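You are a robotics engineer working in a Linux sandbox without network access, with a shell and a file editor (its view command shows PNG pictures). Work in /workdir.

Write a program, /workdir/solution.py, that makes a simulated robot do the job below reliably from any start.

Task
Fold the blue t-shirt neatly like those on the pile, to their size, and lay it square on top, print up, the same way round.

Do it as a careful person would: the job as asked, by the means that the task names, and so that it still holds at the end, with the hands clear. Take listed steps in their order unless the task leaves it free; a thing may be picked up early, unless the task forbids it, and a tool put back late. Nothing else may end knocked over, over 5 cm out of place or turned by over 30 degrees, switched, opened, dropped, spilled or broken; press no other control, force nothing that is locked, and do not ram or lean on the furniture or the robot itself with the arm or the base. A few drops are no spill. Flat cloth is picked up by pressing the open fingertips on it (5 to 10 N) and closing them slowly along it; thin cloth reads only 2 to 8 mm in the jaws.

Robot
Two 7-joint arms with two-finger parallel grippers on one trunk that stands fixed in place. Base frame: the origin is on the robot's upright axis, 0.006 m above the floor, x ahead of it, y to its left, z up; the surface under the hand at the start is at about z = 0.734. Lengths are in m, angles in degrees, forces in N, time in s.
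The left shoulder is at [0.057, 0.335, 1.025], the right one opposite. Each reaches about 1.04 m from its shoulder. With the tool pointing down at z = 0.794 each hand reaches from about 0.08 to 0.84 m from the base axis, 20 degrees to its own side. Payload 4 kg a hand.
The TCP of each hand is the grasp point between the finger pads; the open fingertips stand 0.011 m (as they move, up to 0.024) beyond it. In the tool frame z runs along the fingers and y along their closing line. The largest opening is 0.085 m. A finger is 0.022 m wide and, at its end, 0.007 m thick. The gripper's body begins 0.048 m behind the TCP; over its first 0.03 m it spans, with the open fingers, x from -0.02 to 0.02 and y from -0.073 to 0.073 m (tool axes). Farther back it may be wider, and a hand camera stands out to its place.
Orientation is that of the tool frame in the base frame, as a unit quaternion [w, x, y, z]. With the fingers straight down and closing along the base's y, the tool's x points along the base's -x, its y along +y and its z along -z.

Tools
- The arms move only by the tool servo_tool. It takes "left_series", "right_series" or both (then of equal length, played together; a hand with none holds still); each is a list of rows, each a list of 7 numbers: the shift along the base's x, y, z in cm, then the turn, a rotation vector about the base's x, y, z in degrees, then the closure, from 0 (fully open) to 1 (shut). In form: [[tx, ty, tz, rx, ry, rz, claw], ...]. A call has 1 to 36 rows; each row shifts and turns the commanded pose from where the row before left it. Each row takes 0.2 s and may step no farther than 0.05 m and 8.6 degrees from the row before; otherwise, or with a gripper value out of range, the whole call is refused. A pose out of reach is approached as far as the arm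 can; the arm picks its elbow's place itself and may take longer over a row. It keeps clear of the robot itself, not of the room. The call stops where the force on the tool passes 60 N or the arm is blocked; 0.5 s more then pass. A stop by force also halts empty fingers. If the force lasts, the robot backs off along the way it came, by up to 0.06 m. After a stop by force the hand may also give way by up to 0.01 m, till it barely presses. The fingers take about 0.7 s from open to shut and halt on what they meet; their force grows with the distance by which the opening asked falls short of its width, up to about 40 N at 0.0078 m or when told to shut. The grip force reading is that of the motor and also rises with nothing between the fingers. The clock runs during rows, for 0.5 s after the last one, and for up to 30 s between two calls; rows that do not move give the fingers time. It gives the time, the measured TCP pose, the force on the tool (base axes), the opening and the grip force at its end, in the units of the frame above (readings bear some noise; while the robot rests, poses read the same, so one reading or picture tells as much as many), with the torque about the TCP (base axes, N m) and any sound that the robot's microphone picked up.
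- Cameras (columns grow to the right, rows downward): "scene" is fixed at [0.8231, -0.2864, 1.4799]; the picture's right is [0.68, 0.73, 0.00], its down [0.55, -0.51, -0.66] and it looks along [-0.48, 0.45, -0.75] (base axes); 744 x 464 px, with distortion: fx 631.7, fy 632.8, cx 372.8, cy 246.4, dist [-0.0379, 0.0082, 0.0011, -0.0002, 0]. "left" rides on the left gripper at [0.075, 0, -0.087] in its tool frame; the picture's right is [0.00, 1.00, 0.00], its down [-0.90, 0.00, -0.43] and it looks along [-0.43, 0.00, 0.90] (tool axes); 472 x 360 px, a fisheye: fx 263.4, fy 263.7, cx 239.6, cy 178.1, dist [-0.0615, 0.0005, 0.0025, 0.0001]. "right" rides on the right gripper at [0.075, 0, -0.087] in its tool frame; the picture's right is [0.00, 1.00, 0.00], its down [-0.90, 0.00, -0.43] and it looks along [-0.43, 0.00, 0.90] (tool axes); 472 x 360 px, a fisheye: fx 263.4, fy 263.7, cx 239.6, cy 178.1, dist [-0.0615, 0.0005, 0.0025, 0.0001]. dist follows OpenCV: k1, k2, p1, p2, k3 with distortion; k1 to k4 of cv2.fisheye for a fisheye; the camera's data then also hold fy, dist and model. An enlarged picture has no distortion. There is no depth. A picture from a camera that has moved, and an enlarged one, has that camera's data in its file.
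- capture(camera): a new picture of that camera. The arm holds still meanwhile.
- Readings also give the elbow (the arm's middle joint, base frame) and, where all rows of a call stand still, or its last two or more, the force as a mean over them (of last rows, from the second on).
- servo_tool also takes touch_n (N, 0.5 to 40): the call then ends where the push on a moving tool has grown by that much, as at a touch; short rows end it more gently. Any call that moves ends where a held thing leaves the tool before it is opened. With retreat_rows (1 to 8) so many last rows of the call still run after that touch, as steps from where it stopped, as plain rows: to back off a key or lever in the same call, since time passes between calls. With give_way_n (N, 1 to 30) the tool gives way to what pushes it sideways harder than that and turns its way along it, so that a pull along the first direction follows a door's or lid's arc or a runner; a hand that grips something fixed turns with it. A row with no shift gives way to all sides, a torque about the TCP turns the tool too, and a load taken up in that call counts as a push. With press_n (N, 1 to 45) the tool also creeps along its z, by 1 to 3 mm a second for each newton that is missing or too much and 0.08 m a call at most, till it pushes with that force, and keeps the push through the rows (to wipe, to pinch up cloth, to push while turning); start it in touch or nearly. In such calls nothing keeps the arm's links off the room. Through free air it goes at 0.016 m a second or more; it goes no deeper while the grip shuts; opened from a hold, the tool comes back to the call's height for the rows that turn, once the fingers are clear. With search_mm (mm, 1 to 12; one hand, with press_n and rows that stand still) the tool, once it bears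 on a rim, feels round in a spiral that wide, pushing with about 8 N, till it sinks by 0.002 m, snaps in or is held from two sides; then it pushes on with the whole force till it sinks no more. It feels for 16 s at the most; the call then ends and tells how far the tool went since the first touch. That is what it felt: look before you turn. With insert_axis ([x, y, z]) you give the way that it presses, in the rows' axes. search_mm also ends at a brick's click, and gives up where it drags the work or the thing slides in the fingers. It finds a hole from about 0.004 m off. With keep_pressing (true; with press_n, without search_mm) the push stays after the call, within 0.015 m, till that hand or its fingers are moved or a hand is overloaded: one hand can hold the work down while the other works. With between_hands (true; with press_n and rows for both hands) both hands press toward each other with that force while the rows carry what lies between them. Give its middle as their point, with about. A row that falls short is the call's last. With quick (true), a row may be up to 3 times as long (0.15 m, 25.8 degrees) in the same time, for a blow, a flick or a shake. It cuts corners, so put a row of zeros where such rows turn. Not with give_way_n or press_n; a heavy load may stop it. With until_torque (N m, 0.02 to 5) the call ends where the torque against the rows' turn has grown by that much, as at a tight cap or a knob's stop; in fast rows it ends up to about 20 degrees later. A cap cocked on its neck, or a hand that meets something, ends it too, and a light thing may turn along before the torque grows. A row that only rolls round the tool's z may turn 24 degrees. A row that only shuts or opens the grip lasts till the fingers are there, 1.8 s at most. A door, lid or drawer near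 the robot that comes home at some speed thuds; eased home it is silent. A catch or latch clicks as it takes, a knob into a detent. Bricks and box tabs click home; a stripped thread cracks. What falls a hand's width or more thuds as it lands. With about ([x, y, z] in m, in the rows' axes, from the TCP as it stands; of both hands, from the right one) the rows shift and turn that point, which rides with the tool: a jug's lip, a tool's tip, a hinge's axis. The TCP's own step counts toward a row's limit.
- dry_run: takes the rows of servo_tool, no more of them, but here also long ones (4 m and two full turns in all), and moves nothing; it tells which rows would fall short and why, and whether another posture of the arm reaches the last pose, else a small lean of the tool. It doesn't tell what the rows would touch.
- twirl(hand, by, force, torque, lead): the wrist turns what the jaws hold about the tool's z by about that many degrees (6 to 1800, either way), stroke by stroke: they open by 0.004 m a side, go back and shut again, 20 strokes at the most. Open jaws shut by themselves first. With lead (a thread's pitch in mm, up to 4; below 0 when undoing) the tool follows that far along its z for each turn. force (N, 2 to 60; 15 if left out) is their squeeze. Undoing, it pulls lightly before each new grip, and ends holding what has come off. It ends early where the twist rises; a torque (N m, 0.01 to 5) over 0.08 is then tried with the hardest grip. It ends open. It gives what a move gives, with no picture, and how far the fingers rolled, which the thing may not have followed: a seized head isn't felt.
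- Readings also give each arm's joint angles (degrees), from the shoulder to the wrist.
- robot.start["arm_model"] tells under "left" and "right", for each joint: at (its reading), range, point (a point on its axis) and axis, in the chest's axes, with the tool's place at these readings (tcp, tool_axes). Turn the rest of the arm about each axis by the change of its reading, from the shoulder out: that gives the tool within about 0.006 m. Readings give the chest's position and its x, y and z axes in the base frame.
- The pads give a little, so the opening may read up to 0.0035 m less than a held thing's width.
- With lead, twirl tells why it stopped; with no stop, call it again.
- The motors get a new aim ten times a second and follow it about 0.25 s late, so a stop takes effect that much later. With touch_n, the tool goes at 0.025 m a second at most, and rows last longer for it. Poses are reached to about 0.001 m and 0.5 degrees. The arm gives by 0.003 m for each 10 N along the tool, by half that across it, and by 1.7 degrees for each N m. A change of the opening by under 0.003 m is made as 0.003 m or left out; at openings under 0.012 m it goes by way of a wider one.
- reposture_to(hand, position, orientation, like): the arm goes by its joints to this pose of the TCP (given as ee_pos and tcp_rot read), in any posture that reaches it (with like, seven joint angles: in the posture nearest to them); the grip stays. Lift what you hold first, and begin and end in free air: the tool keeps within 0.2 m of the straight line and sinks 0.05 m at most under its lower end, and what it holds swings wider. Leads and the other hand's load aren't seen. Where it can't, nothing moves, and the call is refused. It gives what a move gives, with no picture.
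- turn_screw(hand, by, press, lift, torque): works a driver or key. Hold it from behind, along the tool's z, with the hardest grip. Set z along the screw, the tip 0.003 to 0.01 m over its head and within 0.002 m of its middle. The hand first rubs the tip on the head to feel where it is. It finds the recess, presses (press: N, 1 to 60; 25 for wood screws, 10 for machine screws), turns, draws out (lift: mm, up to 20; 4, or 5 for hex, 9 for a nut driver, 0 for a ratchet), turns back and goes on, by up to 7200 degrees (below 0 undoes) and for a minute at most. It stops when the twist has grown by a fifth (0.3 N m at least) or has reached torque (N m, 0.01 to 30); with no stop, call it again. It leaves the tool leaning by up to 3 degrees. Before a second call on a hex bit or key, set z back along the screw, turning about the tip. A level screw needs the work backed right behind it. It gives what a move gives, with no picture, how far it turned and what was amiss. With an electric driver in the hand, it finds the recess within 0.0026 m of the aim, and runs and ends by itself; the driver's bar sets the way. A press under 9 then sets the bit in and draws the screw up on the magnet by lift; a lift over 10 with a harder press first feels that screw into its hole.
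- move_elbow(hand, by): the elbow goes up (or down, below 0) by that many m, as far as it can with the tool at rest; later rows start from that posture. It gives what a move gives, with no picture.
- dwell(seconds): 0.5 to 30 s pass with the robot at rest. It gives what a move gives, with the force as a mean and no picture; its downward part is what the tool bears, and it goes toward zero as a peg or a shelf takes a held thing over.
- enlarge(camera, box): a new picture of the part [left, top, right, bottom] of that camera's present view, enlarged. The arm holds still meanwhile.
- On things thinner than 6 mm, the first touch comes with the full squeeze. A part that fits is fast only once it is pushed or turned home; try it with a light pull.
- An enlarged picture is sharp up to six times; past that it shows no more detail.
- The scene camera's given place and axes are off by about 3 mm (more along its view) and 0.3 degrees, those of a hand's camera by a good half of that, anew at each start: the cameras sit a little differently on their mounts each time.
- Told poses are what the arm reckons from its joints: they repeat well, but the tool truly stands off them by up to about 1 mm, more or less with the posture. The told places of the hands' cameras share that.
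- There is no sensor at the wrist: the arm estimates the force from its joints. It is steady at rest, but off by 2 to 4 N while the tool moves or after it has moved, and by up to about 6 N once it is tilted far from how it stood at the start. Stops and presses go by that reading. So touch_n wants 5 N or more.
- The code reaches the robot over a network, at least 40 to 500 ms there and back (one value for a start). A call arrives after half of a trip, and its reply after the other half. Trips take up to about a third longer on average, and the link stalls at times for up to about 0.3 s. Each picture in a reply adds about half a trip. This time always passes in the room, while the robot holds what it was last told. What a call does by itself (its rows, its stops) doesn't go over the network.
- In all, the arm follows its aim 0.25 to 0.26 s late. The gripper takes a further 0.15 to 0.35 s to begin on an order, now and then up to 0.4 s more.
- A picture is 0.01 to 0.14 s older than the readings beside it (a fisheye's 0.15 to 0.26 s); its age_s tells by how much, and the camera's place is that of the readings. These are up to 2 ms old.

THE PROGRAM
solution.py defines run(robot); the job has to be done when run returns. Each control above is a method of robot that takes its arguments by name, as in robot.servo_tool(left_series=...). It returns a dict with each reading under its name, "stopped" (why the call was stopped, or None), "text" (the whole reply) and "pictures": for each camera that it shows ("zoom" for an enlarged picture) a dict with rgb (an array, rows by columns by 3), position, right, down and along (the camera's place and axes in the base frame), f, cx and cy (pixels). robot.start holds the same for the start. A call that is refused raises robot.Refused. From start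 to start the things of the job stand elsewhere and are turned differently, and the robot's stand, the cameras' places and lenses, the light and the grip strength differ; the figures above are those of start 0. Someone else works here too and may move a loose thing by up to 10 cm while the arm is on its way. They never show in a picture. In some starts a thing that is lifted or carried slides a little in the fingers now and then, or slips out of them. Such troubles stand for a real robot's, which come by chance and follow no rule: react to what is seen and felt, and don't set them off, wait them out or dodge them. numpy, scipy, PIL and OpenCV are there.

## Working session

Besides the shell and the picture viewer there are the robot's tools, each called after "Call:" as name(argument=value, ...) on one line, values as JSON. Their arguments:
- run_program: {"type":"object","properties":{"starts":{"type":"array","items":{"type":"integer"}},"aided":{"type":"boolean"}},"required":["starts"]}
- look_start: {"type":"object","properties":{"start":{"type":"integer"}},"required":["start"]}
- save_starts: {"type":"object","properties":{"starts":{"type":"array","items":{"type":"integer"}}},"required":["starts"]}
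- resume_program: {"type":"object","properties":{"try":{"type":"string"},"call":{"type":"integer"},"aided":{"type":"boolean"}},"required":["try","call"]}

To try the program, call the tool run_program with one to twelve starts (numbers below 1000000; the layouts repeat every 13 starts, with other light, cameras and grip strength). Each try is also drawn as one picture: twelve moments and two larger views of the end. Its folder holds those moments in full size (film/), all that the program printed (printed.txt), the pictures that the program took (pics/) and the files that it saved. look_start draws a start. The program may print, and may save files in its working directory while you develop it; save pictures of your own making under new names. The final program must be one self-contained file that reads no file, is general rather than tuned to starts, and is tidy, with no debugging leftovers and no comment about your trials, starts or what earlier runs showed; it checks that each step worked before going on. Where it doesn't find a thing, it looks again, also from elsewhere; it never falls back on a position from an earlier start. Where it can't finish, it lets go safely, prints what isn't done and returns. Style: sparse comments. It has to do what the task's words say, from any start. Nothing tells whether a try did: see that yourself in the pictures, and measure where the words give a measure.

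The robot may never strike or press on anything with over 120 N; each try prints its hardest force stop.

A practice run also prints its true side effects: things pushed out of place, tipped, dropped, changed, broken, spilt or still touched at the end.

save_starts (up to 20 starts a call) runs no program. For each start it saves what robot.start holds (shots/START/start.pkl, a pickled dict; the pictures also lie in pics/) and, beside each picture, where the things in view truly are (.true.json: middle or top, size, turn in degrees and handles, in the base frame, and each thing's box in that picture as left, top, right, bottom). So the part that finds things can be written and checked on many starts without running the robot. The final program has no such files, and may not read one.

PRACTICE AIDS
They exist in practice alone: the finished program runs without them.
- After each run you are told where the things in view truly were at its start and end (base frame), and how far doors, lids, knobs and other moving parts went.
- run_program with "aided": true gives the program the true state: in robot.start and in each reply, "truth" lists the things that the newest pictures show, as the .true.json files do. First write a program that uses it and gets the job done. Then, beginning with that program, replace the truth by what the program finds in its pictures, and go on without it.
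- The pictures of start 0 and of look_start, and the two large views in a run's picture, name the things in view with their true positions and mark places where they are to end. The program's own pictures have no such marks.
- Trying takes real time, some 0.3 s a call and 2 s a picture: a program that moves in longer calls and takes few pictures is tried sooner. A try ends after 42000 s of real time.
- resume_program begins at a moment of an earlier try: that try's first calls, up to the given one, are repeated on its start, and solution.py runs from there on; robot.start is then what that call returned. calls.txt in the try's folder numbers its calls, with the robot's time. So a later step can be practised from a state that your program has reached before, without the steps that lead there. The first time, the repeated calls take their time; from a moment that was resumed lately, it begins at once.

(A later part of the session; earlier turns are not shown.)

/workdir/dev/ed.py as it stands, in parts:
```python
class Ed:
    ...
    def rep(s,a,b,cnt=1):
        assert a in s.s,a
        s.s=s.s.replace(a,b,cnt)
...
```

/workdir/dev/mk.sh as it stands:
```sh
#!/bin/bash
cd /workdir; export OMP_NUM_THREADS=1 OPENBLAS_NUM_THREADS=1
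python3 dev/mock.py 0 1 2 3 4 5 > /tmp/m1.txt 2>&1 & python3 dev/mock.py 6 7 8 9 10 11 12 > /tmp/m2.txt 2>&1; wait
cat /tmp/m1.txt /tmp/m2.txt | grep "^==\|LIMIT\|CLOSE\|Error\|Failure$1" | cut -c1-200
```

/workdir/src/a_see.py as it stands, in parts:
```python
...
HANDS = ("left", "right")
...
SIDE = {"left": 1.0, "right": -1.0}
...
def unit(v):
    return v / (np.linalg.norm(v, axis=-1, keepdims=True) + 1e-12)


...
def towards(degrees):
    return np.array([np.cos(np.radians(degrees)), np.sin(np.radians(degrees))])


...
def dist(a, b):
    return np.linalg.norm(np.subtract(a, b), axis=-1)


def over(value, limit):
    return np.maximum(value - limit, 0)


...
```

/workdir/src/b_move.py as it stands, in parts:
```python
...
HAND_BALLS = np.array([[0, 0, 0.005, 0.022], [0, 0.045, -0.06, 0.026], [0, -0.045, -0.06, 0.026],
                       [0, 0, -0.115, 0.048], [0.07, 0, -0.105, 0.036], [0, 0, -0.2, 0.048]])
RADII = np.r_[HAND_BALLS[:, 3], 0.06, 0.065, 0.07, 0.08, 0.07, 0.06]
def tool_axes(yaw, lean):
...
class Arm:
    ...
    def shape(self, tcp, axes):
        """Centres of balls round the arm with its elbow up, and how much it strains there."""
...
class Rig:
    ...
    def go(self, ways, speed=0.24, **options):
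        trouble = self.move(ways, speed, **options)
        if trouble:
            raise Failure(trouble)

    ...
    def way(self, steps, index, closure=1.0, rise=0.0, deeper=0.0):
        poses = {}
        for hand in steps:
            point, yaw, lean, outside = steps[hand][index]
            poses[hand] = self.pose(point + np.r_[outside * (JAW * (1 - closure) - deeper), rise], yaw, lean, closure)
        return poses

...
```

```bash
cd /workdir && cat src/b_move.py
```

```text
# ---------------------------------------------------------------- moving
# A pose is [x, y, z, yaw, lean towards x, lean towards y, closure].

HALF = 0.5
JAW = 0.0425
THIN = 0.0007
CLEAR = np.array([0, 0, 0.14])
HAND_BALLS = np.array([[0, 0, 0.005, 0.022], [0, 0.045, -0.06, 0.026], [0, -0.045, -0.06, 0.026],
                       [0, 0, -0.115, 0.048], [0.07, 0, -0.105, 0.036], [0, 0, -0.2, 0.048]])
RADII = np.r_[HAND_BALLS[:, 3], 0.06, 0.065, 0.07, 0.08, 0.07, 0.06]


def tool_axes(yaw, lean):
    way, angle = unit(lean), np.radians(dist(lean, 0))[..., None]
    ahead = np.moveaxis(towards(yaw), 0, -1)
    axes = []
    for level in (-ahead, left_of(ahead)):
        part = (level * way).sum(-1, keepdims=True)
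        axes.append(np.concatenate([level + part * (np.cos(angle) - 1) * way, part * np.sin(angle)], -1))
    return np.stack(axes + [np.concatenate([way * np.sin(angle), -np.cos(angle)], -1)], -2)


def orientation(pose):
    return Rotation.from_matrix(tool_axes(pose[3], pose[4:6]).T)


def servo_rows(poses):
    return [[*(100 * (b[:3] - a[:3])).tolist(),
             *(orientation(b) * orientation(a).inv()).as_rotvec(degrees=True).tolist(),
             float(np.clip(b[6], 0, 1))] for a, b in zip(poses[:-1], poses[1:])]


def fingertip(closure):
    """How far the fingertips stand beyond the TCP."""
    return np.interp(closure, [0, 0.2, 0.3, 0.5, 0.6, 0.8, 1],
                     [0.011, 0.016, 0.0183, 0.0218, 0.0228, 0.0242, 0.0245])


class Arm:
    def __init__(self, model, chest):
        self.at, self.range = np.radians(model["at"]), np.radians(model["range"])
        self.points, self.axes = np.array(model["point"]) + chest, unit(np.array(model["axis"]))
        self.tcp = np.array(model["tcp"]) + chest
        self.tool = Rotation.from_matrix(np.array(model["tool_axes"]).T).as_matrix()
        self.shoulder, elbow, wrist = self.points[[1, 3, 5]]
        self.upper, self.fore, self.hand = dist([self.shoulder, elbow, wrist], [elbow, wrist, self.tcp])

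    def forward(self, joints):
        turn, shift, points, axes = np.eye(3), np.zeros(3), [], []
        steps = Rotation.from_rotvec(self.axes * (joints - self.at)[:, None]).as_matrix()
        for step, point, axis in zip(steps, self.points, self.axes):
            points.append(turn @ point + shift)
            axes.append(turn @ axis)
            turn, shift = turn @ step, shift + turn @ (point - step @ point)
        return turn @ self.tcp + shift, turn @ self.tool, np.array(points), np.array(axes)

    def joints(self, pose):
        """Joint angles for a pose, with the elbow straight up."""
        goal = orientation(pose).as_matrix()
        azimuth = heading(pose[:3] - self.hand * goal[:, 2] - self.shoulder)
        q = np.radians([azimuth * self.axes[0, 2], 30, 0, 80, 0, 60, 0])
        for _ in range(60):
            tcp, tool, points, axes = self.forward(q)
            error = np.r_[pose[:3] - tcp, 0.3 * Rotation.from_matrix(goal @ tool.T).as_rotvec()]
            jacobian = np.vstack([np.cross(axes, tcp - points).T, 0.3 * axes.T])
            jacobian[:, 2] = 0
            step = jacobian.T @ np.linalg.solve(jacobian @ jacobian.T + 1e-4 * np.eye(6), error)
            q = np.clip(q + step / max(1, np.abs(step).max() / 0.3), *self.range.T)
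        return np.degrees(q)

    def shape(self, tcp, axes):
        """Centres of balls round the arm with its elbow up, and how much it strains there."""
        along = axes[..., 2, :]
        wrist = tcp - self.hand * along
        reach, out = dist(wrist, self.shoulder)[..., None], unit(wrist - self.shoulder)
        foot = (self.upper ** 2 - self.fore ** 2 + reach ** 2) / (2 * reach)
        up = unit(np.array([0, 0, 1]) - out * out[..., 2:])
        elbow = self.shoulder + foot * out + np.sqrt(over(self.upper ** 2, foot ** 2)) * up
        bend = np.degrees(np.arccos(np.clip((unit(wrist - elbow) * along).sum(-1, keepdims=True), -1, 1)))
        ahead = ((elbow - self.shoulder)[..., :2] * unit(out[..., :2])).sum(-1, keepdims=True)
        strain = np.concatenate([200 * over(reach, self.upper + self.fore - 0.04), 200 * over(0.3, reach),
                                 over(bend, 100) / 3, over(22, bend) / 8, 30 * over(0.13, ahead)], -1)
        links = [a + t * (b - a) for a, b in ((wrist, elbow), (elbow, self.shoulder)) for t in (0, 0.33, 0.66)]
        return np.concatenate([tcp[..., None, :] + HAND_BALLS[:, :3] @ axes, np.stack(links, -2)], -2), strain

    def easy_yaw(self, xy):
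        return 180 + heading((xy[..., :2] - self.shoulder[:2]).T)


class Track:
    """The way of one pinch, as x, y and height of the fingertips; it takes hold at the first point.

    across: heading of the closing line, kept to within about `spare` degrees;
    turn and tilt: the change of yaw and the wanted lean at each point;
    play: by about how many degrees the fingers may twist the held edge;
    edge: one finger pins the cloth at the first point while the other sweeps in against `across`;
    dip: slope of the closing line that lets the sweeping finger reach the lowest layer;
    away: the shift with which the opened fingers leave the last point."""

    def __init__(self, points, across, spare=60, turn=0, tilt=0, play=50, edge=False, dip=0, away=(0, 0, 0.03)):
        self.across, self.spare, self.play, self.edge, self.dip = across, spare, play, edge, dip
        self.points = np.vstack([points[0] + CLEAR, points, points[-1] + away, points[-1] + away + CLEAR])
        self.turn = np.pad(np.broadcast_to(turn, len(points)), (1, 2), "edge")
        self.tilt = np.pad(np.broadcast_to(tilt, (len(points), 2)), ((1, 2), (0, 0)), "edge")

    def sweeper(self, yaw):
        return np.sign(left_of(towards(yaw)) @ towards(self.across)) * self.edge

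    def steps(self, yaws, leans):
        outside = left_of(towards(yaws[1])) * self.sweeper(yaws[1])
        return [(*step, outside * (i < 2)) for i, step in enumerate(zip(self.points, yaws, leans))]


class Rig:
    """The two arms, addressed by fingertip place and height over the table."""

    def __init__(self, robot):
        self.robot, self.state = robot, robot.start
        chest = np.array(robot.start["chest position"])
        self.arms = {h: Arm(robot.start["arm_model"][h], chest) for h in HANDS}
        self.aim = {h: np.array([0, 0, 0, 180, 0, 0, 0.0]) for h in HANDS}
        self.z = 0.735                # nominal until the table has been touched
        self.table = None
        for hand in HANDS:
            self.aim[hand] = self.measured(hand)

    def measured(self, hand):
        w, x, y, z = self.state[hand + "_tcp_rot"]
        rotation = Rotation.from_quat([x, y, z, w])
        along = rotation.apply([0, 0, 1])
        lean = unit(along[:2]) * np.degrees(np.arccos(np.clip(-along[2], -1, 1)))
        pose = np.r_[self.state[hand + "_ee_pos"], self.aim[hand][3], lean, self.aim[hand][6]]
        pose[3] -= (orientation(pose).inv() * rotation).as_rotvec(degrees=True)[2]
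        return pose

    def pose(self, point, yaw, lean=(0, 0), closure=1.0):
        """Shut fingertips over the point, the hand's lowest part at its height."""
        axes, tip = tool_axes(yaw, np.array(lean, float)), fingertip(closure)
        parts = np.array([[0, 0.011, JAW * (1 - closure) + 0.007, tip], [0, 0.02, 0.073, -0.048],
                          [0.03, 0.07, 0.04, -0.08]])
        drop = (parts @ [-axes[0, 2], abs(axes[0, 2]), abs(axes[1, 2]), -axes[2, 2]]).max()
        drop += (-fingertip(1) * axes[2, 2] - drop) * np.interp(point[2], [0.06, 0.16], [0, 1])
        return np.r_[point[:2] - fingertip(1) * axes[2, :2], self.z + point[2] + drop, yaw, lean, closure]

    def shifted(self, hand, by=(0, 0, 0), closure=None):
        pose = self.aim[hand] + np.r_[by, 0, 0, 0, 0]
        pose[6] = pose[6] if closure is None else closure
        return pose

    def postures(self, tracks, yaws):
        """Yaws and leans that keep the arms within reach, over the table and clear of each other."""
        def unpack(x):
            for hand, part in zip(tracks, np.split(x.reshape(*x.shape[:-1], -1, 3), len(tracks), -2)):
                yield hand, part[..., 0], part[..., 1:]

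        def residuals(x):
            parts, balls = [], []
            for (hand, yaw, lean), first in zip(unpack(x), yaws):
                track, arm, axes = tracks[hand], self.arms[hand], tool_axes(yaw, lean)
                centres, strain = arm.shape(track.points + [0, 0, self.z] - fingertip(1) * axes[..., 2, :], axes)
                most = 45 + 150 * track.points[:, 2]
                slope = axes[:, 1, 1, 2] + track.sweeper(first) * np.sin(np.radians(track.dip))
                held = np.degrees((axes[..., :2] * towards(first + track.turn).T[:, None]).sum(-1))
                parts += [strain, (lean - track.tilt) / 30, np.diff(lean - track.tilt, axis=1) / 15,
                          (yaw[:, 1] - first) / track.spare, (held - held[:, 1:2]) / track.play, 100 * slope,
                          track.dip * axes[:, 1, 0, 2],
                          over(dist(lean, 0), most) / 3, over(np.abs(yaw - arm.easy_yaw(track.points)), 135) / 5]
                parts.append(150 * over(self.table.right - 0.035 + RADII, self.table.local(centres[..., :2])[..., 1]))
                balls.append(centres)
            if len(balls) == 2:
                gaps = dist(balls[0][..., None, :], balls[1][..., None, :, :]) - RADII - RADII[:, None]
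                parts.append(250 * over(0.022, gaps.min(-1)))
            return np.hstack([p.reshape(len(x), -1) for p in parts])

        guess = [np.outer(yaw + track.turn, [1, 0, 0]) for yaw, track in zip(yaws, tracks.values())]
        cost, best = minimise(residuals, np.ravel(guess), 0.05)
        return cost, {h: tracks[h].steps(yaw, lean) for h, yaw, lean in unpack(best)}

    def plan(self, tracks, hands=None):
        """Cost and steps by hand, for the best sharing of one or two tracks."""
        options = []
        for order in [hands] if hands else itertools.permutations(HANDS, len(tracks)):
            choices = []
            for hand, track in zip(order, tracks):
                easy = np.mean(self.arms[hand].easy_yaw(track.points) - track.turn)
                offs = wrap(track.across + np.array([90, 270]) - easy)
                choices.append([(easy + off, abs(off) / 100) for off in offs if abs(off) < 140])
            crossed = sum(-SIDE[h] * t.points[:, 1] for h, t in zip(order, tracks)).max() * (len(tracks) - 1)
            for choice in itertools.product(*choices):
                yaws, twists = zip(*choice)
                cost, steps = self.postures(dict(zip(order, tracks)), yaws)
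                options.append((cost + sum(twists) + 3000 * over(crossed, 0.06), steps))
        return min(options, key=lambda option: option[0])

    def move(self, ways, speed=0.24, **options):
        """Pass through waypoints, each a dict of poses by hand. Tells why it stopped, if it did."""
        hands = [h for h in HANDS if any(h in way for way in ways)]
        if speed > 0.25:
            options["quick"] = True
        turn = 14 if speed > 0.25 else 8.3
        track = [np.array([self.aim[h] for h in hands])]
        for way in ways:
            start = track[-1]
            change = np.array([way.get(h, pose) for h, pose in zip(hands, start)]) - start
            need = max(dist(change[:, :3], 0).max() / (0.2 * speed), dist(change[:, 3:6], 0).max() / turn)
            count = max(1, int(np.ceil(need)))
            while any(dist(row[3:6], 0) > turn + 0.2 for s, c in zip(start, change)
                      for row in servo_rows([s + c * i / count for i in range(count + 1)])):
                count += 1
            track += [start + change * (i + 1) / count for i in range(count)]
        track = np.array(track)
        for first in range(0, len(track) - 1, 36):
            part = track[first:first + 37]
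            series = {h + "_series": servo_rows(part[:, i]) for i, h in enumerate(hands)}
            self.state = self.robot.servo_tool(**series, **options)
            trouble = self.state["stopped"] or next((k for k in self.state if "out of reach" in k), None)
            for i, hand in enumerate(hands):
                self.aim[hand] = part[-1, i]
                free = self.aim[hand][2] > self.z + 0.1
                off = dist(self.aim[hand][:3], self.state[hand + "_ee_pos"]) > 0.003
                if trouble or "press_n" in options or (free and off):
                    self.aim[hand] = self.measured(hand)
            if trouble:
                return trouble
        return None

    def go(self, ways, speed=0.24, **options):
        trouble = self.move(ways, speed, **options)
        if trouble:
            raise Failure(trouble)

    def reposture(self, hand, pose, share=1.0):
        """Go to the pose with the elbow up, or that share of the way up."""
        x, y, z, w = orientation(pose).as_quat().tolist()
        like = share * self.arms[hand].joints(pose) + (1 - share) * np.array(self.state[hand + "_joint angles"])
        try:
            self.state = self.robot.reposture_to(hand=hand, position=pose[:3].tolist(), orientation=[w, x, y, z],
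                                                 like=like.tolist())
        except self.robot.Refused:
            return False
        self.aim[hand][:6] = pose[:6]
        if self.state["stopped"]:
            self.aim[hand] = self.measured(hand)
            raise Failure(self.state["stopped"])
        return True

    def raise_elbow(self, hand):
        joints, pose = wrap(np.array(self.state[hand + "_joint angles"])), self.aim[hand].copy()
        if (abs(joints[2]) > 30 or joints[5] < -20) and not self.reposture(hand, pose):
            for share in (0.33, 0.5, 1):
                self.reposture(hand, pose, share)

    def view(self, hand, height=0.005):
        return View(self.robot.capture(camera=hand)["pictures"][hand], self.z + height)

    def look(self, hand, xy, height, distance=0.3):
        """A view from straight above a place."""
        yaw = self.arms[hand].easy_yaw(xy)
        self.go([{hand: np.r_[xy + 0.055 * towards(yaw), self.z + height + distance, yaw, -14 * towards(yaw), 0]}], 0.4)
        self.robot.dwell(seconds=0.5)
        return self.view(hand, height)

    def feel(self, hand, xy, above):
        """Touches a top that lies lower than `above`, and tells its z."""
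        def at(height):
            return {hand: self.pose(np.r_[xy, height], self.arms[hand].easy_yaw(xy), closure=HALF)}

        self.go([at(above + 0.1), at(above)])
        if not self.move([at(-0.04)], 0.012, touch_n=6):
            raise Failure("no top was felt")
        self.go([{hand: self.aim[hand]}] * 8, press_n=6)
        z = self.state[hand + "_ee_pos"][2] - fingertip(HALF)
        self.go([{hand: self.shifted(hand, [0, 0, 0.12])}])
        return z

    def holds(self, hand, least=THIN):
        return least < self.state[hand + "_gripper_width"] < 0.03

    def check(self, hands):
        if not all(self.holds(h) for h in hands):
            raise Failure("the cloth is not in the fingers")

    def way(self, steps, index, closure=1.0, rise=0.0, deeper=0.0):
        poses = {}
        for hand in steps:
            point, yaw, lean, outside = steps[hand][index]
            poses[hand] = self.pose(point + np.r_[outside * (JAW * (1 - closure) - deeper), rise], yaw, lean, closure)
        return poses

    def close_on(self, steps, closure, deeper, force):
        self.go([self.way(steps, 1, closure, rise, deeper) for rise in (0.04, 0.009, 0.002)])
        self.go([{h: self.aim[h] for h in steps}] * 4, press_n=force, insert_axis=[0, 0, -1])
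        level = self.way(steps, 1, closure)
        offsets = {h: min(self.aim[h][2] - level[h][2], 0.007) for h in steps}
        ways = []
        for i, shut in enumerate(np.r_[np.linspace(closure, 1, 5), 1]):
            ways.append(self.way(steps, 1, shut, 0, deeper))
            for hand, pose in ways[-1].items():
                pose[:3] += np.r_[0.0006 * (-1) ** i * towards(pose[3]), offsets[hand] - 0.001]
        self.go(ways)
        print("pinch", deeper, *[f"{h[0]} off {1000 * offsets[h]:.1f} lean {np.degrees(np.arcsin(tool_axes(*steps[h][1][1:3])[0, 2])):.0f} w {1000 * self.state[h + '_gripper_width']:.1f}" for h in steps])  # dev

    def pinch(self, steps, closure=HALF, wanted=0.0015):
        """A hand that has caught less cloth than wanted tries again, farther in."""
        self.go([self.way(steps, 0, closure)], 0.4)
        for hand in steps:
            self.raise_elbow(hand)
        self.close_on(steps, closure, 0, 6)
        for deeper in (0.005, 0.01):
            lacking = {h: steps[h] for h in steps if not self.holds(h, wanted)}
            if lacking:
                self.go([self.way(lacking, 1, 0.7, rise) for rise in (0.002, 0.003, 0.004, 0.005, 0.04)])
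                self.close_on(lacking, closure - deeper / (2 * JAW), deeper, 9)
        self.check(steps)

    def follow(self, steps, first=2, last=-2, speed=0.24):
        indices = range(len(next(iter(steps.values()))))[first:last]
        self.go([self.way(steps, i) for i in indices], speed)
        self.check(steps)

    def shake(self, steps, index, times=3):
        if len(steps) == 1:
            self.raise_elbow(*steps)
        if self.move([self.way(steps, index, rise=rise) for rise in (-0.09, 0) * times], 0.6):
            self.go([self.way(steps, index)])
        self.check(steps)

    def release(self, steps, closure=0.65):
        self.go([self.way(steps, -3, closure, 0.0005 * i) for i in range(1, 5)] + [self.way(steps, -2, closure)], 0.12)
        self.go([self.way(steps, -1, min(closure, 0.65))])
```

```bash
cd /workdir && cat src/c_job.py
```

```text
# ---------------------------------------------------------------- the job

BITE = 0.028
V = dict(slack=-0.015, bite=0.024, closure=0.55, cbite=0.028, cdip=8, inset=0.02, far=1.15, ctilt=20, span=0, land=0.011, wipe=0.05, wclosure=0.8, fwipe=0, skew=0)  # dev


def arc(start, end, rise, land, count=7):
    t = np.linspace(0, np.pi, count)
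    share = (1 - np.cos(t)) / 2 * 0.6 + 0.4 * t / np.pi
    return np.c_[start + share[:, None] * (end - start), rise * np.sin(t) + land * share]


class Job:
    def __init__(self, robot):
        self.rig = Rig(robot)

    def park(self, hands=HANDS):
        self.rig.go([{h: self.rest[h] for h in hands}], 0.4)
        if len(hands) == 2:
            for hand in hands:
                self.rig.raise_elbow(hand)

    def step_aside(self, hand):
        self.rig.go([{hand: np.array([0.55, 0.35 if hand == "right" else 0.55, 1.25, 180, 25, -10, 0])
                      * [1, SIDE[hand], 1, 1, 1, SIDE[hand], 1]}], 0.4)

    def let_go(self):
        rig = self.rig
        rig.move([{h: rig.shifted(h, closure=min(rig.aim[h][6], HALF)) for h in HANDS}])
        rig.move([{h: rig.shifted(h, [0, 0, over(rig.z + 0.2, rig.aim[h][2])]) for h in HANDS}])
        self.park()

    def survey(self):
        rig = self.rig
        self.rest = {h: np.array([0.38, 0.2 * SIDE[h], 1.27, 180, 25, 0, 0]) for h in HANDS}
        for hand in sorted(HANDS, key=lambda h: SIDE[h] * rig.aim[h][1]):
            rig.reposture(hand, self.rest[hand])
        rig.robot.dwell(seconds=0.5)
        views = {h: rig.view(h) for h in HANDS}
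        self.table = rig.table = Table(views.values())
        found = views["right"].garments(self.table.mask)
        self.pile = max((Parcel(g) for g in found), key=lambda p: area(p.motif))
        free = places(grow(self.table.mask, -0.07) & ~grow(np.any(found, 0), 0.13))
        spot = free[np.argmin(dist(free, [0.5, 0.2]))]
        rig.z = rig.feel("left", spot, 0.04)
        self.step_aside("left")
        self.top = 0.04
        self.locate_pile()
        self.top = rig.feel("right", self.pile.origin, 0.08) - rig.z
        self.locate_pile()
        low = self.table.local(self.pile.rim)[:, 1].max()
        v = min(max(self.table.local([0.6, 0])[1], low + 0.28), self.table.left - 0.32)
        u = max(0.265, 0.52 - self.table.world([0, v])[0])
        self.bench = Frame(self.table.world([u, v]), self.table.angle)
        self.rest["left"][:2] = 0.49, max(self.bench.origin[1], 0.08)
        self.rest["left"][4] = 37 + heading([0.63, self.bench.origin[0] - 0.78])
        self.rest["right"][:2] = 0.5, min(self.rest["left"][1] - 0.33, -0.12)
        self.park()

    def parcel_near(self, view, xy, roughly=None):
        found = view.garments(grow(self.table.mask, 0.02))
        if not found:
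            raise Failure("no folded shirt is in view")
        return Parcel(min(found, key=lambda g: dist(places(g).mean(0), xy)), roughly)

    def locate_pile(self):
        self.pile = self.parcel_near(self.rig.look("right", self.pile.origin, self.top - 0.012), self.pile.origin)
        print("pile", np.r_[self.top, self.pile.origin, self.pile.angle, self.pile.length, self.pile.width])  # dev

    def find(self, hand="left", height=0.005):
        view = self.rig.view(hand, height)
        eye = np.array(view.pic["position"])
        shadow = fill(eye[:2] + (self.pile.rim - eye[:2]) * (eye[2] - view.z) / (eye[2] - self.rig.z - self.top))
        found = view.garments(grow(self.table.mask, 0.04) & ~grow(self.pile.mask | shadow, 0.015))
        if not found:
            raise Failure("the shirt was not found")
        return found[0]

    def work(self, tracks, hands=None, speed=0.15, **grip):
        rig = self.rig
        cost, steps = rig.plan(tracks, hands)
        print("work", round(cost), {h: (round(s[1][1]), s[1][2].round(), s[-2][2].round()) for h, s in steps.items()})  # dev
        if len(steps) == 1:
            self.step_aside(OTHER[next(iter(steps))])
        rig.pinch(steps, **grip)
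        rig.follow(steps, speed=speed)
        rig.release(steps, V["wclosure"] if V["fwipe"] else 0.65)
        self.park()

    def draw_out(self, shirt):
        """Hang the shirt from its sharpest tip and trail it along the bench."""
        rig, bench, rim, centre = self.rig, self.bench, shirt.rim, shirt.centre
        i = np.argmax(sharpness(rim, 4) + shirt.sharpness + 600 * dist(rim, centre))
        out = normals(rim, 8)[i]
        xy = rim[i] - 0.016 * out
        path = np.array([[0, 0.18, 0.58], [-0.05, 0.23, 0.5], [-0.06, 0.1, 0.36], [-0.05, -0.08, 0.17],
                         [-0.035, -0.19, 0.04], [-0.03, -0.22, 0.008]])
        points = np.vstack([np.r_[xy, 0], np.r_[(xy + centre) / 2, 0.15], np.r_[centre, 0.42],
                            np.c_[bench.world(path[:, :2]), path[:, 2]]])
        turn = wrap(bench.angle - 90 - heading(out)) * np.clip(np.arange(len(points)) / 2 - 0.5, 0, 1)
        cost, steps = rig.plan([Track(points, heading(out) + 90, turn=turn)], ["left"])
        print("draw_out", cost)  # dev
        self.step_aside("right")
        rig.pinch(steps)
        rig.follow(steps, 2, 5, 0.35)
        rig.shake(steps, 4)
        rig.follow(steps, 5, speed=0.35)
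        rig.release(steps)
        self.park()

    def path_over_edge(self, goal, drop, low):
        """Rows of distance, height and slope of the cloth: down past the table's edge and in over it."""
        edge = -self.table.local(goal)[0]
        out = max(edge - 0.07, 0.175 - goal[0])
        return np.array([[edge + 0.12, drop + 0.11, 90], [out, drop + 0.05, 90], [out, low, 90],
                         [edge + 0.1, 0.75 * low, 50], [-0.06, 0.04, 10], [0, 0.008, 0]])

    def spread(self, grips, facing, ends, angle, path, spare, edge):
        """Hang the shirt from two points and lay it down towards the heading `angle`."""
        rig, frame = self.rig, Frame(np.mean(ends, 0), angle)
        middle, line, aim = np.mean(grips, 0), grips[0] - grips[1], frame.local(ends)
        swing = wrap(heading(frame.y * aim[0, 1]) - heading(line))
        turn = (swing + wrap(2 * (angle - facing - swing)) / 2) * np.r_[0, 0, 0.3, 0.65, np.ones(len(path))]
        tracks = []
        for side, grip, (ahead, aside) in zip((1, -1), grips, aim):
            points = [np.r_[grip, 0]]
            for share, height in ((0, 0.1), (0.3, 0.45 * path[0, 1]), (0.65, 0.72 * path[0, 1])):
                centre = middle + share * (frame.world([path[0, 0], 0]) - middle)
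                half = (1 - share) * dist(line, 0) / 2 + share * abs(aside)
                points.append(np.r_[centre + side * half * towards(heading(line) + share * swing), height + share * ahead])
            for x, height, slope in path:
                x, height = np.array([x, height]) + ahead * towards(slope)
                points.append(np.r_[frame.world([x, aside]), height])
            tilt = np.r_[np.zeros(len(points) - 3), 15, 25, 30][:, None] * -frame.x
            tracks.append(Track(points, facing, spare, turn, tilt, edge=edge, away=np.r_[0.012 * frame.x, 0.03]))
        cost, steps = rig.plan(tracks)
        print("spread", round(cost), list(steps))  # dev
        rig.pinch(steps)
        rig.follow(steps, 2, 6, 0.3)
        rig.shake(steps, 5)
        rig.follow(steps, 6)
        rig.release(steps)
        self.park()

    def spread_by_ends(self, shirt):
        rim, bonus = shirt.rim, 0.0003 * shirt.sharpness
        spans = dist(rim[:, None], rim) + bonus + bonus[:, None]
        ends = sorted(np.unravel_index(spans.argmax(), spans.shape), key=lambda i: -rim[i, 1])
        grips = rim[ends] - 0.016 * normals(rim, 8)[ends]
        half = (dist(*grips) - V["slack"]) / 2
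        goal = Frame(self.bench.world([0.09, 0.03]), self.bench.angle)
        self.spread(grips, heading(grips[0] - grips[1]) - 90, goal.world([[0, half], [0, -half]]), goal.angle,
                    self.path_over_edge(goal.origin, 0.28, 0.12), 40, False)

    def side_grips(self, shirt, side):
        if side not in shirt.sides():
            raise Failure("the shirt's side was not made out")
        return shirt.local(shirt.sides()[side]) + [[0.018, -side * V["bite"]], [-0.006, -side * V["bite"]]]

    def spread_by_side(self, shirt):
        """Hang the shirt from its near side and lay that side far, which turns it over."""
        side = min(shirt.sides(), key=lambda s: s * shirt.y[0])
        ends = self.bench.world([[0.14, 0.2], [0.215, -0.118]])
        self.spread(shirt.world(self.side_grips(shirt, side)), heading(side * shirt.y), ends, self.bench.angle,
                    self.path_over_edge(ends.mean(0), 0.42, 0.22), 15, True)

    def flatten(self):
        last, was_open = None, False
        for count in range(10):
            shirt = Shirt(self.find())
            print("shirt", round(shirt.openness, 2), round(shirt.merit(shirt), 2), shirt.motif.any(), len(shirt.sides()), round(shirt.gaps.max(), 3))  # dev
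            if was_open and not shirt.motif.any() and shirt.merit(shirt) > (0.88 if count < 6 else 0.78):
                return shirt
            was_open = shirt.openness > 0.8
            if shirt.openness > 0.47 and shirt.sides():
                last = self.spread_by_side
            elif dist(shirt.rim[:, None], shirt.rim).max() > 0.38 and last != self.spread_by_ends:
                last = self.spread_by_ends
            else:
                last = self.draw_out
            last(shirt)
        raise Failure("the shirt could not be spread flat")

    def fold(self, starts, ends, land, tilt, dip=0, drag=0.0, **grip):
        """Carry an edge over in an arc, after dragging the whole garment by it if that is asked."""
        tracks = []
        for start, end in zip(starts, ends):
            out = unit(start - end)
            points = arc(start + drag * out, end + drag * out, 0.4 * dist(start, end), land)
            lean = np.linspace(0, tilt, len(points))
            if drag:
                points = np.vstack([np.r_[start, 0], np.r_[start, 0.008], points[0] + [0, 0, 0.012], points[1:]])
                lean = np.r_[0, 0, lean]
            away = np.r_[-V["fwipe"] * out, 0.002] if V["fwipe"] else np.r_[-0.012 * out, 0.03]
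            tracks.append(Track(points, heading(out), 15, 0, np.outer(lean, out), 30, True, dip, away))
        self.work(tracks, **grip)

    def fold_side(self, shirt, side, crease, drag=0.0):
        """The crease is given as slope and offset in the shirt's frame."""
        starts = self.side_grips(shirt, side)
        ends = np.c_[starts[:, 0], 2 * np.polyval(crease, starts[:, 0]) - starts[:, 1] + side * np.array([-0.003, 0.006])]
        self.fold(shirt.world(starts), shirt.world(ends), 0.009 if V["fwipe"] else 0.012, 30, drag=drag, closure=V["closure"])

    def fold_sides(self, shirt):
        """The near side first, which also brings the shirt within easy reach."""
        near, width, middle = -int(np.sign(shirt.y[0])), self.pile.width, shirt.world([0.215, 0])
        drag = over(min(self.table.local(middle)[0] - 0.135, middle[0] - 0.5), 0)
        self.fold_side(shirt, near, [0, near * width / 2], drag)
        before, shirt = shirt, Shirt(self.find())
        p = shirt.local(shirt.rim)
        crease = np.polyfit(*p[(abs(p[:, 0] - 0.2) < 0.16) & (near * p[:, 1] > 0)].T, 1)
        print("crease", np.r_[drag, before.local(shirt.origin), wrap(shirt.angle - before.angle), np.polyval(crease, [0, 0.4])])  # dev
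        self.fold_side(shirt, -near, crease - [0, near * width])
        return shirt

    def fold_in_half(self, shirt):
        p = shirt.local(outline(self.find(height=0.008)))
        hem, neck = np.median(p[(abs(p[:, 1]) < 0.06) & (p[:, 0] < 0.1), 0]), p[:, 0].max()
        edges = lambda a, b: np.array([np.median(p[(p[:, 0] > a) & (p[:, 0] < b) & (s * p[:, 1] > 0), 1]) for s in (1, -1)])
        low, high = edges(0.015, 0.05), edges(0.33, 0.38)
        print("strip", round(hem, 3), round(neck, 3), low, edges(0.18, 0.24), high)  # dev
        crease = neck - self.pile.length
        starts = np.c_[np.full(2, hem + BITE), low + [-0.016, 0.016]]
        ends = starts * [-1, 1] + [2 * crease - 0.012, high.mean() - low.mean()]
        self.fold(shirt.world(starts), shirt.world(ends), 0.014 if V["fwipe"] else 0.02, 15, dip=7)
        return Frame(shirt.world([(neck + crease) / 2, high.mean()]), shirt.angle)

    def carry_tracks(self, parcel, goal):
        """Both shoulders with the hem on them: up, round, down before the goal and on over it."""
        front = parcel.length / 2 - 0.016 - V["cbite"]
        hang, swing = front + parcel.length / 2, wrap(goal.angle - parcel.angle + 180)
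        up = [np.r_[parcel.world([front - x * hang, 0]), z * hang] for x, z in ((0, 0), (0.05, 0.35), (0.3, 0.8), (0.45, 1.5))]
        down = [np.r_[goal.world([front + 0.006 - x * hang, 0]), self.top + V["land"] + z * hang]
                for x, z in ((V["far"], 1.25), (V["far"], 0.82), (0.75, 0.68), (0.35, 0.42), (0.08, 0.17), (0, 0))]
        middle = np.vstack([up, np.linspace(up[-1], down[0], 4)[1:-1], down])
        turn = swing * np.r_[np.zeros(len(up)), 1 / 3, 2 / 3, np.ones(len(down))]
        tilt = -V["ctilt"] * np.r_[np.zeros(len(middle) - 4), 0.3, 0.6, 0.85, 1][:, None] * goal.x
        aside = np.c_[(parcel.width / 2 - V["inset"]) * towards(parcel.angle + 90 + turn).T, 0 * turn]
        return [Track(middle + side * aside, parcel.angle + V['skew'] * side, 8, turn, tilt, 12, True, V["cdip"], np.r_[V["wipe"] * goal.x, 0.002]) for side in (-1, 1)]

    def slide(self, parcel, side, shift):
        """Pull the folded shirt across the pile by the middle of one side."""
        out = unit(parcel.world(side) - parcel.origin)
        start = parcel.world(side) - 0.026 * out
        points = np.c_[[start, start, start + shift], self.top + np.array([0, 0.008, 0.008])]
        cost, steps = self.rig.plan([Track(points, heading(out), 8, play=12, edge=True, dip=8, away=np.r_[0.05 * out, 0.006])], ["right"])
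        self.rig.pinch(steps, 0.4, 0.005)
        self.rig.follow(steps, speed=0.08)
        self.rig.release(steps)

    def stack(self, parcel):
        rig = self.rig
        self.step_aside("left")
        self.locate_pile()
        self.park()
        pile = self.pile
        for short in (0, 0.04, 0.08, 0.12, 0.16):
            goal = Frame(pile.world([0, short]), pile.angle)
            cost, steps = rig.plan(self.carry_tracks(parcel, goal), HANDS)
            if cost < 200:
                break
        print("stack", short, round(cost), *[f"\n {h} " + " ".join(f"{y:.0f}({l[0]:.0f},{l[1]:.0f})" for _, y, l, _ in s) for h, s in steps.items()])  # dev
        rig.pinch(steps, 1 - (V["cbite"] + 0.022) / 0.085, 0.0055)
        rig.follow(steps, 2, 8, 0.18)
        rig.follow(steps, 8, speed=0.15)
        rig.release(steps, 0.68)
        self.park()
        self.step_aside("left")
        if short:
            rig.look("right", pile.origin, self.top + 0.01)  # dev
            self.slide(goal, [0, -parcel.width / 2], pile.origin - goal.origin)
```

```bash
cd /workdir && cat dev/mock.py && cat dev/common.py && cat dev/hook.py && cat dev/fin.py && cat dev/seq.py && cat dev/ed.py && ls runs dev
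```

```text
# kinematic stand-in: checks rows and joint limits, shows a fixed top view
import os,sys,glob,pickle; sys.path[:0]=['/workdir/dev']
sys.path.insert(0,'/workdir')
import numpy as np
from solution import *
from cam import load
class Mock:
    class Refused(Exception): pass
    def __init__(s,i):
        s.start=pickle.load(open(f'/workdir/shots/{i}/start.pkl','rb')); s.i=i; s.t=0
        s.arms={h:Arm(s.start['arm_model'][h],np.array(s.start['chest position'])) for h in HANDS}
        s.q={h:np.radians(s.start[h+'_joint angles']) for h in HANDS}; s.c={h:0 for h in HANDS}; s.ey=9; s.gap=1
    def state(s,stopped=None):
        r={'stopped':stopped,'text':'','clock':s.t}
        for h in HANDS:
            p,R,P,_=s.arms[h].forward(s.q[h]); x,y,z,w=Rotation.from_matrix(R).as_quat()
            r.update({h+'_ee_pos':p.tolist(),h+'_tcp_rot':[w,x,y,z],h+'_elbow':P[3].tolist(),h+'_gripper_width':max(0.004,0.085*(1-s.c[h])),h+'_grasp_force':30,h+'_force':[0,0,0],h+'_joint angles':np.degrees(s.q[h]).tolist()})
        return r
    def dwell(s,seconds): return s.state()
    def reposture_to(s,hand,position,orientation,like):
        s.q[hand]=np.radians(like); assert dist(s.arms[hand].forward(s.q[hand])[0],position)<0.003; return s.state()
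    def move_elbow(s,hand,by):
        a=s.arms[hand]; q=s.q[hand]; p,R,_,_=a.forward(q)
        for _ in range(60):
            y,Ry,P,A=a.forward(q); J=np.vstack([np.cross(A,y-P).T,A.T]); n=np.linalg.svd(J)[2][-1]; g=np.cross(A[:3],P[3]-P[:3])[:,2]@n[:3]
            q=q+np.clip(2*g,-.05,.05)*n+np.linalg.pinv(J)@np.r_[p-y,Rotation.from_matrix(R@Ry.T).as_rotvec()]
        s.q[hand]=q; s.t+=2; return s.state()
    def capture(s,camera):
        return {'pictures':{camera:load(sorted(glob.glob(f'/workdir/runs/01[12]_start{s.i}/caps/00[45]_{camera.replace("scene","left")}.png'))[-1])}}
    def servo_tool(s,quick=False,touch_n=None,**kw):
        import traceback
        who='/'.join(f.name for f in traceback.extract_stack()[:-1] if f.filename.endswith('solution.py') and f.name not in('go','move','experiment'))
        hs=[h for h in HANDS if h+'_series' in kw]; tg={h:list(s.arms[h].forward(s.q[h])[:2]) for h in hs}; said=set()
        for k in range(len(kw[hs[0]+'_series'])):
            s.t+=0.2
            for h in hs:
                row=np.array(kw[h+'_series'][k]); m=3 if quick else 1; a=s.arms[h]
                assert dist(row[:3],0)<=5*m and dist(row[3:6],0)<=8.6*m and 0<=row[6]<=1,row
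                tg[h]=[tg[h][0]+row[:3]/100,Rotation.from_rotvec(row[3:6],degrees=True).as_matrix()@tg[h][1]]; s.c[h]=row[6]; q=s.q[h]
                for _ in range(6):
                    y,Ry,P,A=a.forward(q); e=np.r_[tg[h][0]-y,Rotation.from_matrix(tg[h][1]@Ry.T).as_rotvec()]
                    J=np.vstack([np.cross(A,y-P).T,A.T]); q=q+J.T@np.linalg.solve(J@J.T+1e-5*np.eye(6),e)
                s.q[h]=q; bad=(q<a.range[:,0]+0.03)|(q>a.range[:,1]-0.03)
                if (bad.any() or dist(e,0)>0.003) and h not in said: said.add(h); print('  LIMIT',who,h,k,np.degrees(q).round(),y.round(2))
                if h=='right' and hasattr(s.job,'table'):
                    w=P[3,1]
                    if w<s.ey: s.ey=w; s.eyw=who+str(k)
                if touch_n and len(hs)==1 and y[2]<(0.762 if h=='left' else 0.805): return s.state('touch')
            B=[]
            for h in HANDS:
                p,R,P,_=s.arms[h].forward(s.q[h]); B.append(np.vstack([p+HAND_BALLS[:,:3]@R.T]+[a+t*(b-a) for a,b in((P[5],P[3]),(P[3],P[1])) for t in(0,.33,.66)]))
            r=np.minimum(RADII,0.055); G=dist(B[0][:,None],B[1][None])-r-r[:,None]; g=G.min(); s.gap=min(s.gap,g)
            if g<0.02 and 'g' not in said: said.add('g'); print('  CLOSE',who,k,round(g,3),np.unravel_index(G.argmin(),G.shape))
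        s.t+=1
        if os.environ.get("Q"): print(who,*[np.degrees(s.q[h]).round().astype(int) for h in hs])
        return s.state()
if __name__=='__main__':
    import time,json; np.set_printoptions(precision=3,suppress=True,legacy='1.25')
    for i in map(int,sys.argv[1:] or range(13)):
        import solution; solution.common_height=lambda *a:0.78
        m=Mock(i); j=Job(m); m.fake=1; m.job=j; m.truth=[{'own_corners':np.random.rand(4,3).tolist(),'neck':[0,0,0]}]; t=time.time()
        try: experiment(j,i,m)
        except Failure as e: print(repr(e))
        print('==',i,j.bench.origin.round(2),round(m.t),'wall',round(m.ey,2),m.eyw,round(j.table.world([0,j.table.right])[1],2),round(m.gap,3),round(time.time()-t))
import os,sys,re,time,pickle,traceback
import numpy as np
class Logged:
    def __init__(s,robot):
        s.r=robot; s.start=dict(robot.start); s.Refused=robot.Refused; s.n=0; s.t0=time.time(); s.job=None; s.truth=robot.start.get('truth')
        if 'arm_model' not in s.start: s.start['arm_model']=pickle.load(open('/workdir/shots/2/start.pkl','rb'))['arm_model']
        s.num=int(re.search(r'start(\d+)',os.getcwd()).group(1)); s.out=sys.stdout
        sys.stdout=open('log.txt','w',buffering=1); np.set_printoptions(precision=3,suppress=True,linewidth=200); os.makedirs('caps',exist_ok=True)
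    def __getattr__(s,name):
        def call(**kw):
            who='/'.join(f.name for f in traceback.extract_stack()[:-1] if f.filename.endswith('solution.py') and f.name not in('run','go','move','<module>','<lambda>','experiment'))
            try: r=getattr(s.r,name)(**kw)
            except s.Refused as e:
                s.n+=1; print(f'#{s.n}',who,'REFUSED',e); raise
            s.n+=1
            if name=='capture':
                tr=r.get('truth'); s.truth=tr or s.truth
                import json; from PIL import Image
                p=r['pictures'][kw['camera']]; f=f"caps/{s.n:03d}_{kw['camera']}"
                Image.fromarray(p['rgb']).save(f+'.png')
                json.dump({**{k:(v.tolist() if hasattr(v,'tolist') else v) for k,v in p.items() if k!='rgb'},'truth':json.dumps(tr),'z':float(s.job.rig.z) if s.job else 0.74,'who':who},open(f+'.json','w'))
                print(f'#{s.n} cap',kw['camera'],who,*[(t['own_corners'],t['neck'],t['lies_open']) for t in tr or [] if 'neck' in t])
            elif 'left_ee_pos' in r:
                print(f"#{s.n} {who} t={r['clock']:.1f} real={time.time()-s.t0:.0f}",*[f"{h[0].upper()}{np.array(r[h+'_ee_pos'])} F{np.round(r[h+'_force']).astype(int)} w{r[h+'_gripper_width']*1000:.1f} g{r[h+'_grasp_force']:.0f} q{r[h+'_joint angles'][2]:.0f},{r[h+'_joint angles'][6]:.0f}" for h in('left','right') if h+'_series' in kw or kw.get('hand')==h],f"e{r['right_elbow'][1]:.2f}",r['stopped'] or '',*[f'{k}: {v}' for k,v in r.items() if 'reach' in k or 'sound' in k])
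            return r
        return call
# fin.py RUN size [starts]: per start the strip, the parcel, and the scene pictures of the carry, and the end
import sys,glob,json,os; sys.path.insert(0,'/workdir/dev')
import numpy as np
from PIL import Image
from top import top; from mont import mont
run,h=sys.argv[1],int(sys.argv[2])
S=sys.argv[3:] or sorted((d.split('start')[1] for d in glob.glob(f'/workdir/runs/{run}_start*')),key=int)
ims=[]
for s in S:
    d=f'/workdir/runs/{run}_start{s}'; fs=sorted(glob.glob(d+'/caps/*.png')); who=[json.load(open(f[:-4]+'.json'))['who'] for f in fs]
    a=[f for f,w in zip(fs,who) if 'fold_in_half' in w][-1:]; b=[f for f,w in zip(fs,who) if w.startswith('look')]
    row=[top(f,0.235,0.47/h,dz=0.008) for f in a]+[top(f,0.16,0.32/h,dz=dz) for f,dz in zip(b,(0.012,0.05))]
    if row: ims+=row+[np.zeros((h,h,3),np.uint8)]*(3-len(row))
mont(ims,'/workdir/v/m.png',6,h)
# seq.py RUN size first last starts... : one row of top views per start (captures of find/look)
import sys,glob,json,os; sys.path.insert(0,'/workdir/dev')
import numpy as np
from top import top; from mont import mont
run,h,a,b=sys.argv[1],int(sys.argv[2]),sys.argv[3],sys.argv[4]; a=int(a); b=None if b=='e' else int(b)
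S=sys.argv[5:] or sorted((d.split('start')[1] for d in glob.glob(f'/workdir/runs/{run}_start*')),key=int)
half=float(os.environ.get('H',0.3)); W=os.environ.get('W','find'); rows=[]
import re
for s in S:
    fs=[f for f in sorted(glob.glob(f'/workdir/runs/{run}_start{s}/caps/*.png')) if 'scene' not in f and re.search(W,json.load(open(f[:-4]+'.json'))['who'])][a:b]
    rows.append([top(f,half,2*half/h,dz=float(os.environ.get('DZ',0.005))) for f in fs])
n=max(map(len,rows)); rows=[r for r in rows if r]
mont([im for r in rows for im in r+[np.zeros((h,h,3),np.uint8)]*(n-len(r))],'/workdir/v/m.png',int(os.environ.get('C',n)),h)
class Ed:
    def __init__(s,p): s.p='/workdir/src/'+p; s.s=open(s.p).read()
    def rep(s,a,b,cnt=1):
        assert a in s.s,a
        s.s=s.s.replace(a,b,cnt)
    def cut(s,a,b,new):
        i=s.s.index(a); j=s.s.index(b,i) if b else len(s.s)
        s.s=s.s[:i]+new+s.s[j:]
    def __enter__(s): return s
    def __exit__(s,t,*a):
        if t is None: open(s.p,'w').write(s.s)
dev:
__pycache__
bench.py
bot.py
cam.py
common.py
e1.py
e2.py
e3.py
e4.py
e5.py
e6.py
e7.py
ed.py
fin.py
grips.py
hook.py
kin.py
masks.pkl
mk.sh
mock.py
mont.py
old_b_move.py
seq.py
sol.py
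src_010
src_012
src_013
src_014
t1.py
t2.py
t3.py
t4.py
t5.py
t6.py
t7.py
top.py

runs:
002_start13
003_start2
004_start0
004_start1
004_start10
004_start11
004_start2
004_start3
004_start4
004_start5
004_start6
004_start7
004_start8
004_start9
005_start106
005_start119
005_start132
005_start145
005_start15
005_start2
005_start28
005_start41
005_start54
005_start67
005_start80
005_start93
006_start106
006_start119
006_start132
006_start145
006_start15
006_start2
006_start28
006_start41
006_start54
006_start67
006_start80
006_start93
007_start0
007_start1
007_start10
007_start11
007_start2
007_start3
007_start4
007_start5
007_start6
007_start7
007_start8
007_start9
008_start0
008_start1
008_start10
008_start11
008_start2
008_start3
008_start4
008_start5
008_start6
008_start7
008_start8
008_start9
009_start0
009_start1
009_start10
009_start11
009_start2
009_start3
009_start4
009_start5
009_start6
009_start7
009_start8
009_start9
010_start0
010_start1
010_start10
010_start11
010_start2
010_start3
010_start4
010_start5
010_start6
010_start7
010_start8
010_start9
011_start0
011_start1
011_start10
011_start11
011_start12
011_start3
011_start4
011_start5
011_start6
011_start7
011_start8
011_start9
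012_start0
012_start1
012_start10
012_start11
012_start2
012_start3
012_start4
012_start5
012_start6
012_start7
012_start8
012_start9
013_start260
013_start261
013_start262
013_start263
013_start264
013_start265
013_start266
013_start267
013_start268
013_start269
013_start270
013_start271
014_start273
014_start274
014_start275
014_start276
014_start277
014_start278
014_start279
014_start280
014_start281
014_start282
014_start284
014_start285
015_start2
```

View /workdir/start0/pics/000_scene.png

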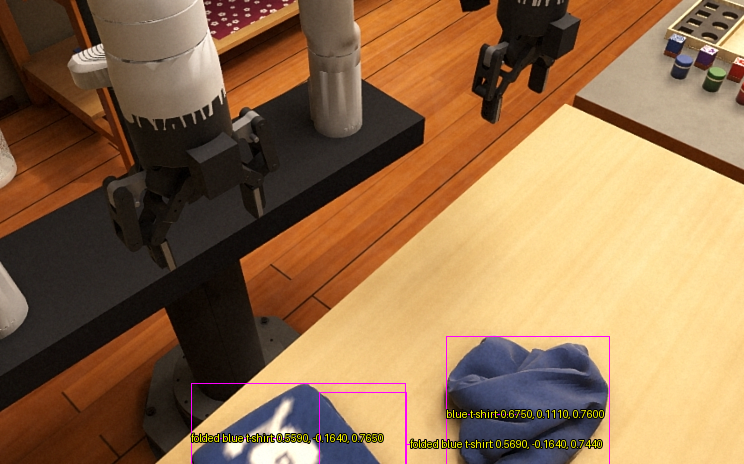

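```bash
cd /workdir && PYTHONPATH=dev python3 - <<'EOF'
from ed import Ed
with Ed('b_move.py') as e:
    e.rep("RADII = np.r_[HAND_BALLS[:, 3], 0.06, 0.065, 0.07, 0.08, 0.07, 0.06]","RADII = np.r_[HAND_BALLS[:, 3], 0.064, 0.074, 0.08, 0.08, 0.07, 0.06]")
    e.rep('''    def reposture(self, hand, pose, share=1.0):''','''    def room(self, poses):
        """The least room between the arms, and the way from the right one to the left one there."""
        left, right = (self.arms[h].shape(poses[h][:3], tool_axes(poses[h][3], poses[h][4:6]))[0] for h in HANDS)
        gaps = dist(left[:, None], right) - RADII - RADII[:, None]
        i, j = np.unravel_index(gaps.argmin(), gaps.shape)
        return gaps[i, j], unit(left[i] - right[j])

    def travel(self, poses):
        """Through free air, bowing apart where the arms would meet."""
        ways = []
        for share in np.linspace(0, 1, 7)[1:]:
            ways.append({h: aim + share * (poses.get(h, aim) - aim) for h, aim in self.aim.items()})
            for _ in range(8 if share < 1 else 0):
                room, apart = self.room(ways[-1])
                for hand, pose in ways[-1].items():
                    pose[:2] += SIDE[hand] * apart[:2] * over(0.04, room) / 2
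        self.go(ways, 0.4)

    def reposture(self, hand, pose, share=1.0):''')
    e.rep("self.go([{hand: np.r_[xy + 0.055 * towards(yaw), self.z + height + distance, yaw, -14 * towards(yaw), 0]}], 0.4)","self.travel({hand: np.r_[xy + 0.055 * towards(yaw), self.z + height + distance, yaw, -14 * towards(yaw), 0]})")
    e.rep("self.go([self.way(steps, 0, closure)], 0.4)","self.travel(self.way(steps, 0, closure))")
with Ed('c_job.py') as e:
    e.rep("self.rig.go([{h: self.rest[h] for h in hands}], 0.4)","self.rig.travel({h: self.rest[h] for h in hands})")
    e.rep('''        self.rig.go([{hand: np.array([0.55, 0.35 if hand == "right" else 0.55, 1.25, 180, 25, -10, 0])
                      * [1, SIDE[hand], 1, 1, 1, SIDE[hand], 1]}], 0.4)''','''        y = 0.55 if hand == "left" else -0.35
        self.rig.travel({hand: np.array([0.55, y, 1.25, 180, 25, -10 * SIDE[hand], 0])})''')
EOF
./build.sh dev/e6.py && time dev/mk.sh '\|^stack'
```

```text
  CLOSE fold_in_half/fold/work/pinch/close_on 1 0.017 (11, 6)
stack 0 18 
  CLOSE stack/follow 9 0.018 (4, 3)
== 0 [0.63 0.23] 205 wall -0.37 survey/step_aside/travel0 -0.53 0.011 6
stack 0 19 
== 1 [0.52 0.  ] 206 wall -0.39 spread_by_side/spread/follow3 -0.59 0.021 6
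stack 0 23 
  CLOSE stack/pinch/close_on 4 0.02 (4, 3)
  CLOSE stack/follow 9 0.02 (4, 3)
== 2 [0.59 0.01] 207 wall -0.37 survey/step_aside/travel0 -0.54 0.019 6
  CLOSE fold_in_half/fold/work/pinch/close_on 0 0.016 (10, 6)
stack 0 15 
  CLOSE stack/pinch/close_on 4 0.02 (4, 3)
  CLOSE stack/follow 10 0.02 (4, 3)
== 3 [0.62 0.11] 206 wall -0.37 survey/step_aside/travel0 -0.59 0.016 5
stack 0 20 
  CLOSE stack/pinch/close_on 4 0.019 (4, 3)
  CLOSE stack/pinch/close_on 4 0.017 (4, 3)
  CLOSE stack/follow 0 0.019 (4, 3)
== 4 [0.58 0.13] 204 wall -0.37 survey/step_aside/travel0 -0.54 0.016 6
  CLOSE fold_in_half/fold/work/pinch/close_on 0 0.015 (8, 6)
stack 0 19 
== 5 [0.58 0.  ] 206 wall -0.39 survey/locate_pile/look/travel5 -0.62 0.015 7
  CLOSE fold_in_half/fold/work/pinch/close_on 1 0.02 (8, 6)
stack 0 25 
  CLOSE stack/pinch/close_on 4 0.019 (4, 3)
  CLOSE stack/pinch/close_on 4 0.016 (4, 3)
  CLOSE stack/follow 0 0.019 (4, 3)
== 6 [0.61 0.01] 204 wall -0.37 survey/step_aside/travel0 -0.67 0.016 6
stack 0 31 
  CLOSE stack/pinch/close_on 4 0.019 (4, 3)
  CLOSE stack/pinch/close_on 4 0.017 (4, 3)
  CLOSE stack/follow 0 0.019 (4, 3)
== 7 [0.72 0.13] 205 wall -0.37 survey/step_aside/travel0 -0.59 0.017 6
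stack 0 32 
  CLOSE stack/follow 10 0.02 (4, 3)
== 8 [0.66 0.05] 205 wall -0.37 survey/step_aside/travel0 -0.64 0.02 6
stack 0 23 
  CLOSE stack/follow 9 0.019 (4, 3)
== 9 [0.6  0.17] 203 wall -0.37 survey/step_aside/travel0 -0.5 0.019 6
stack 0.12 148 
== 10 [0.63 0.  ] 239 wall -0.51 stack/slide/release5 -0.89 0.022 7
stack 0 43 
== 11 [ 0.61 -0.  ] 208 wall -0.37 survey/step_aside/travel0 -0.68 0.021 7
stack 0 33 
  CLOSE stack/pinch/close_on 4 0.019 (4, 3)
  CLOSE stack/pinch/close_on 4 0.017 (4, 3)
  CLOSE stack/follow 0 0.019 (4, 3)
== 12 [0.62 0.08] 206 wall -0.37 survey/step_aside/travel0 -0.63 0.017 7
real	0m45.098s
user	1m19.928s
sys	0m1.063s
```

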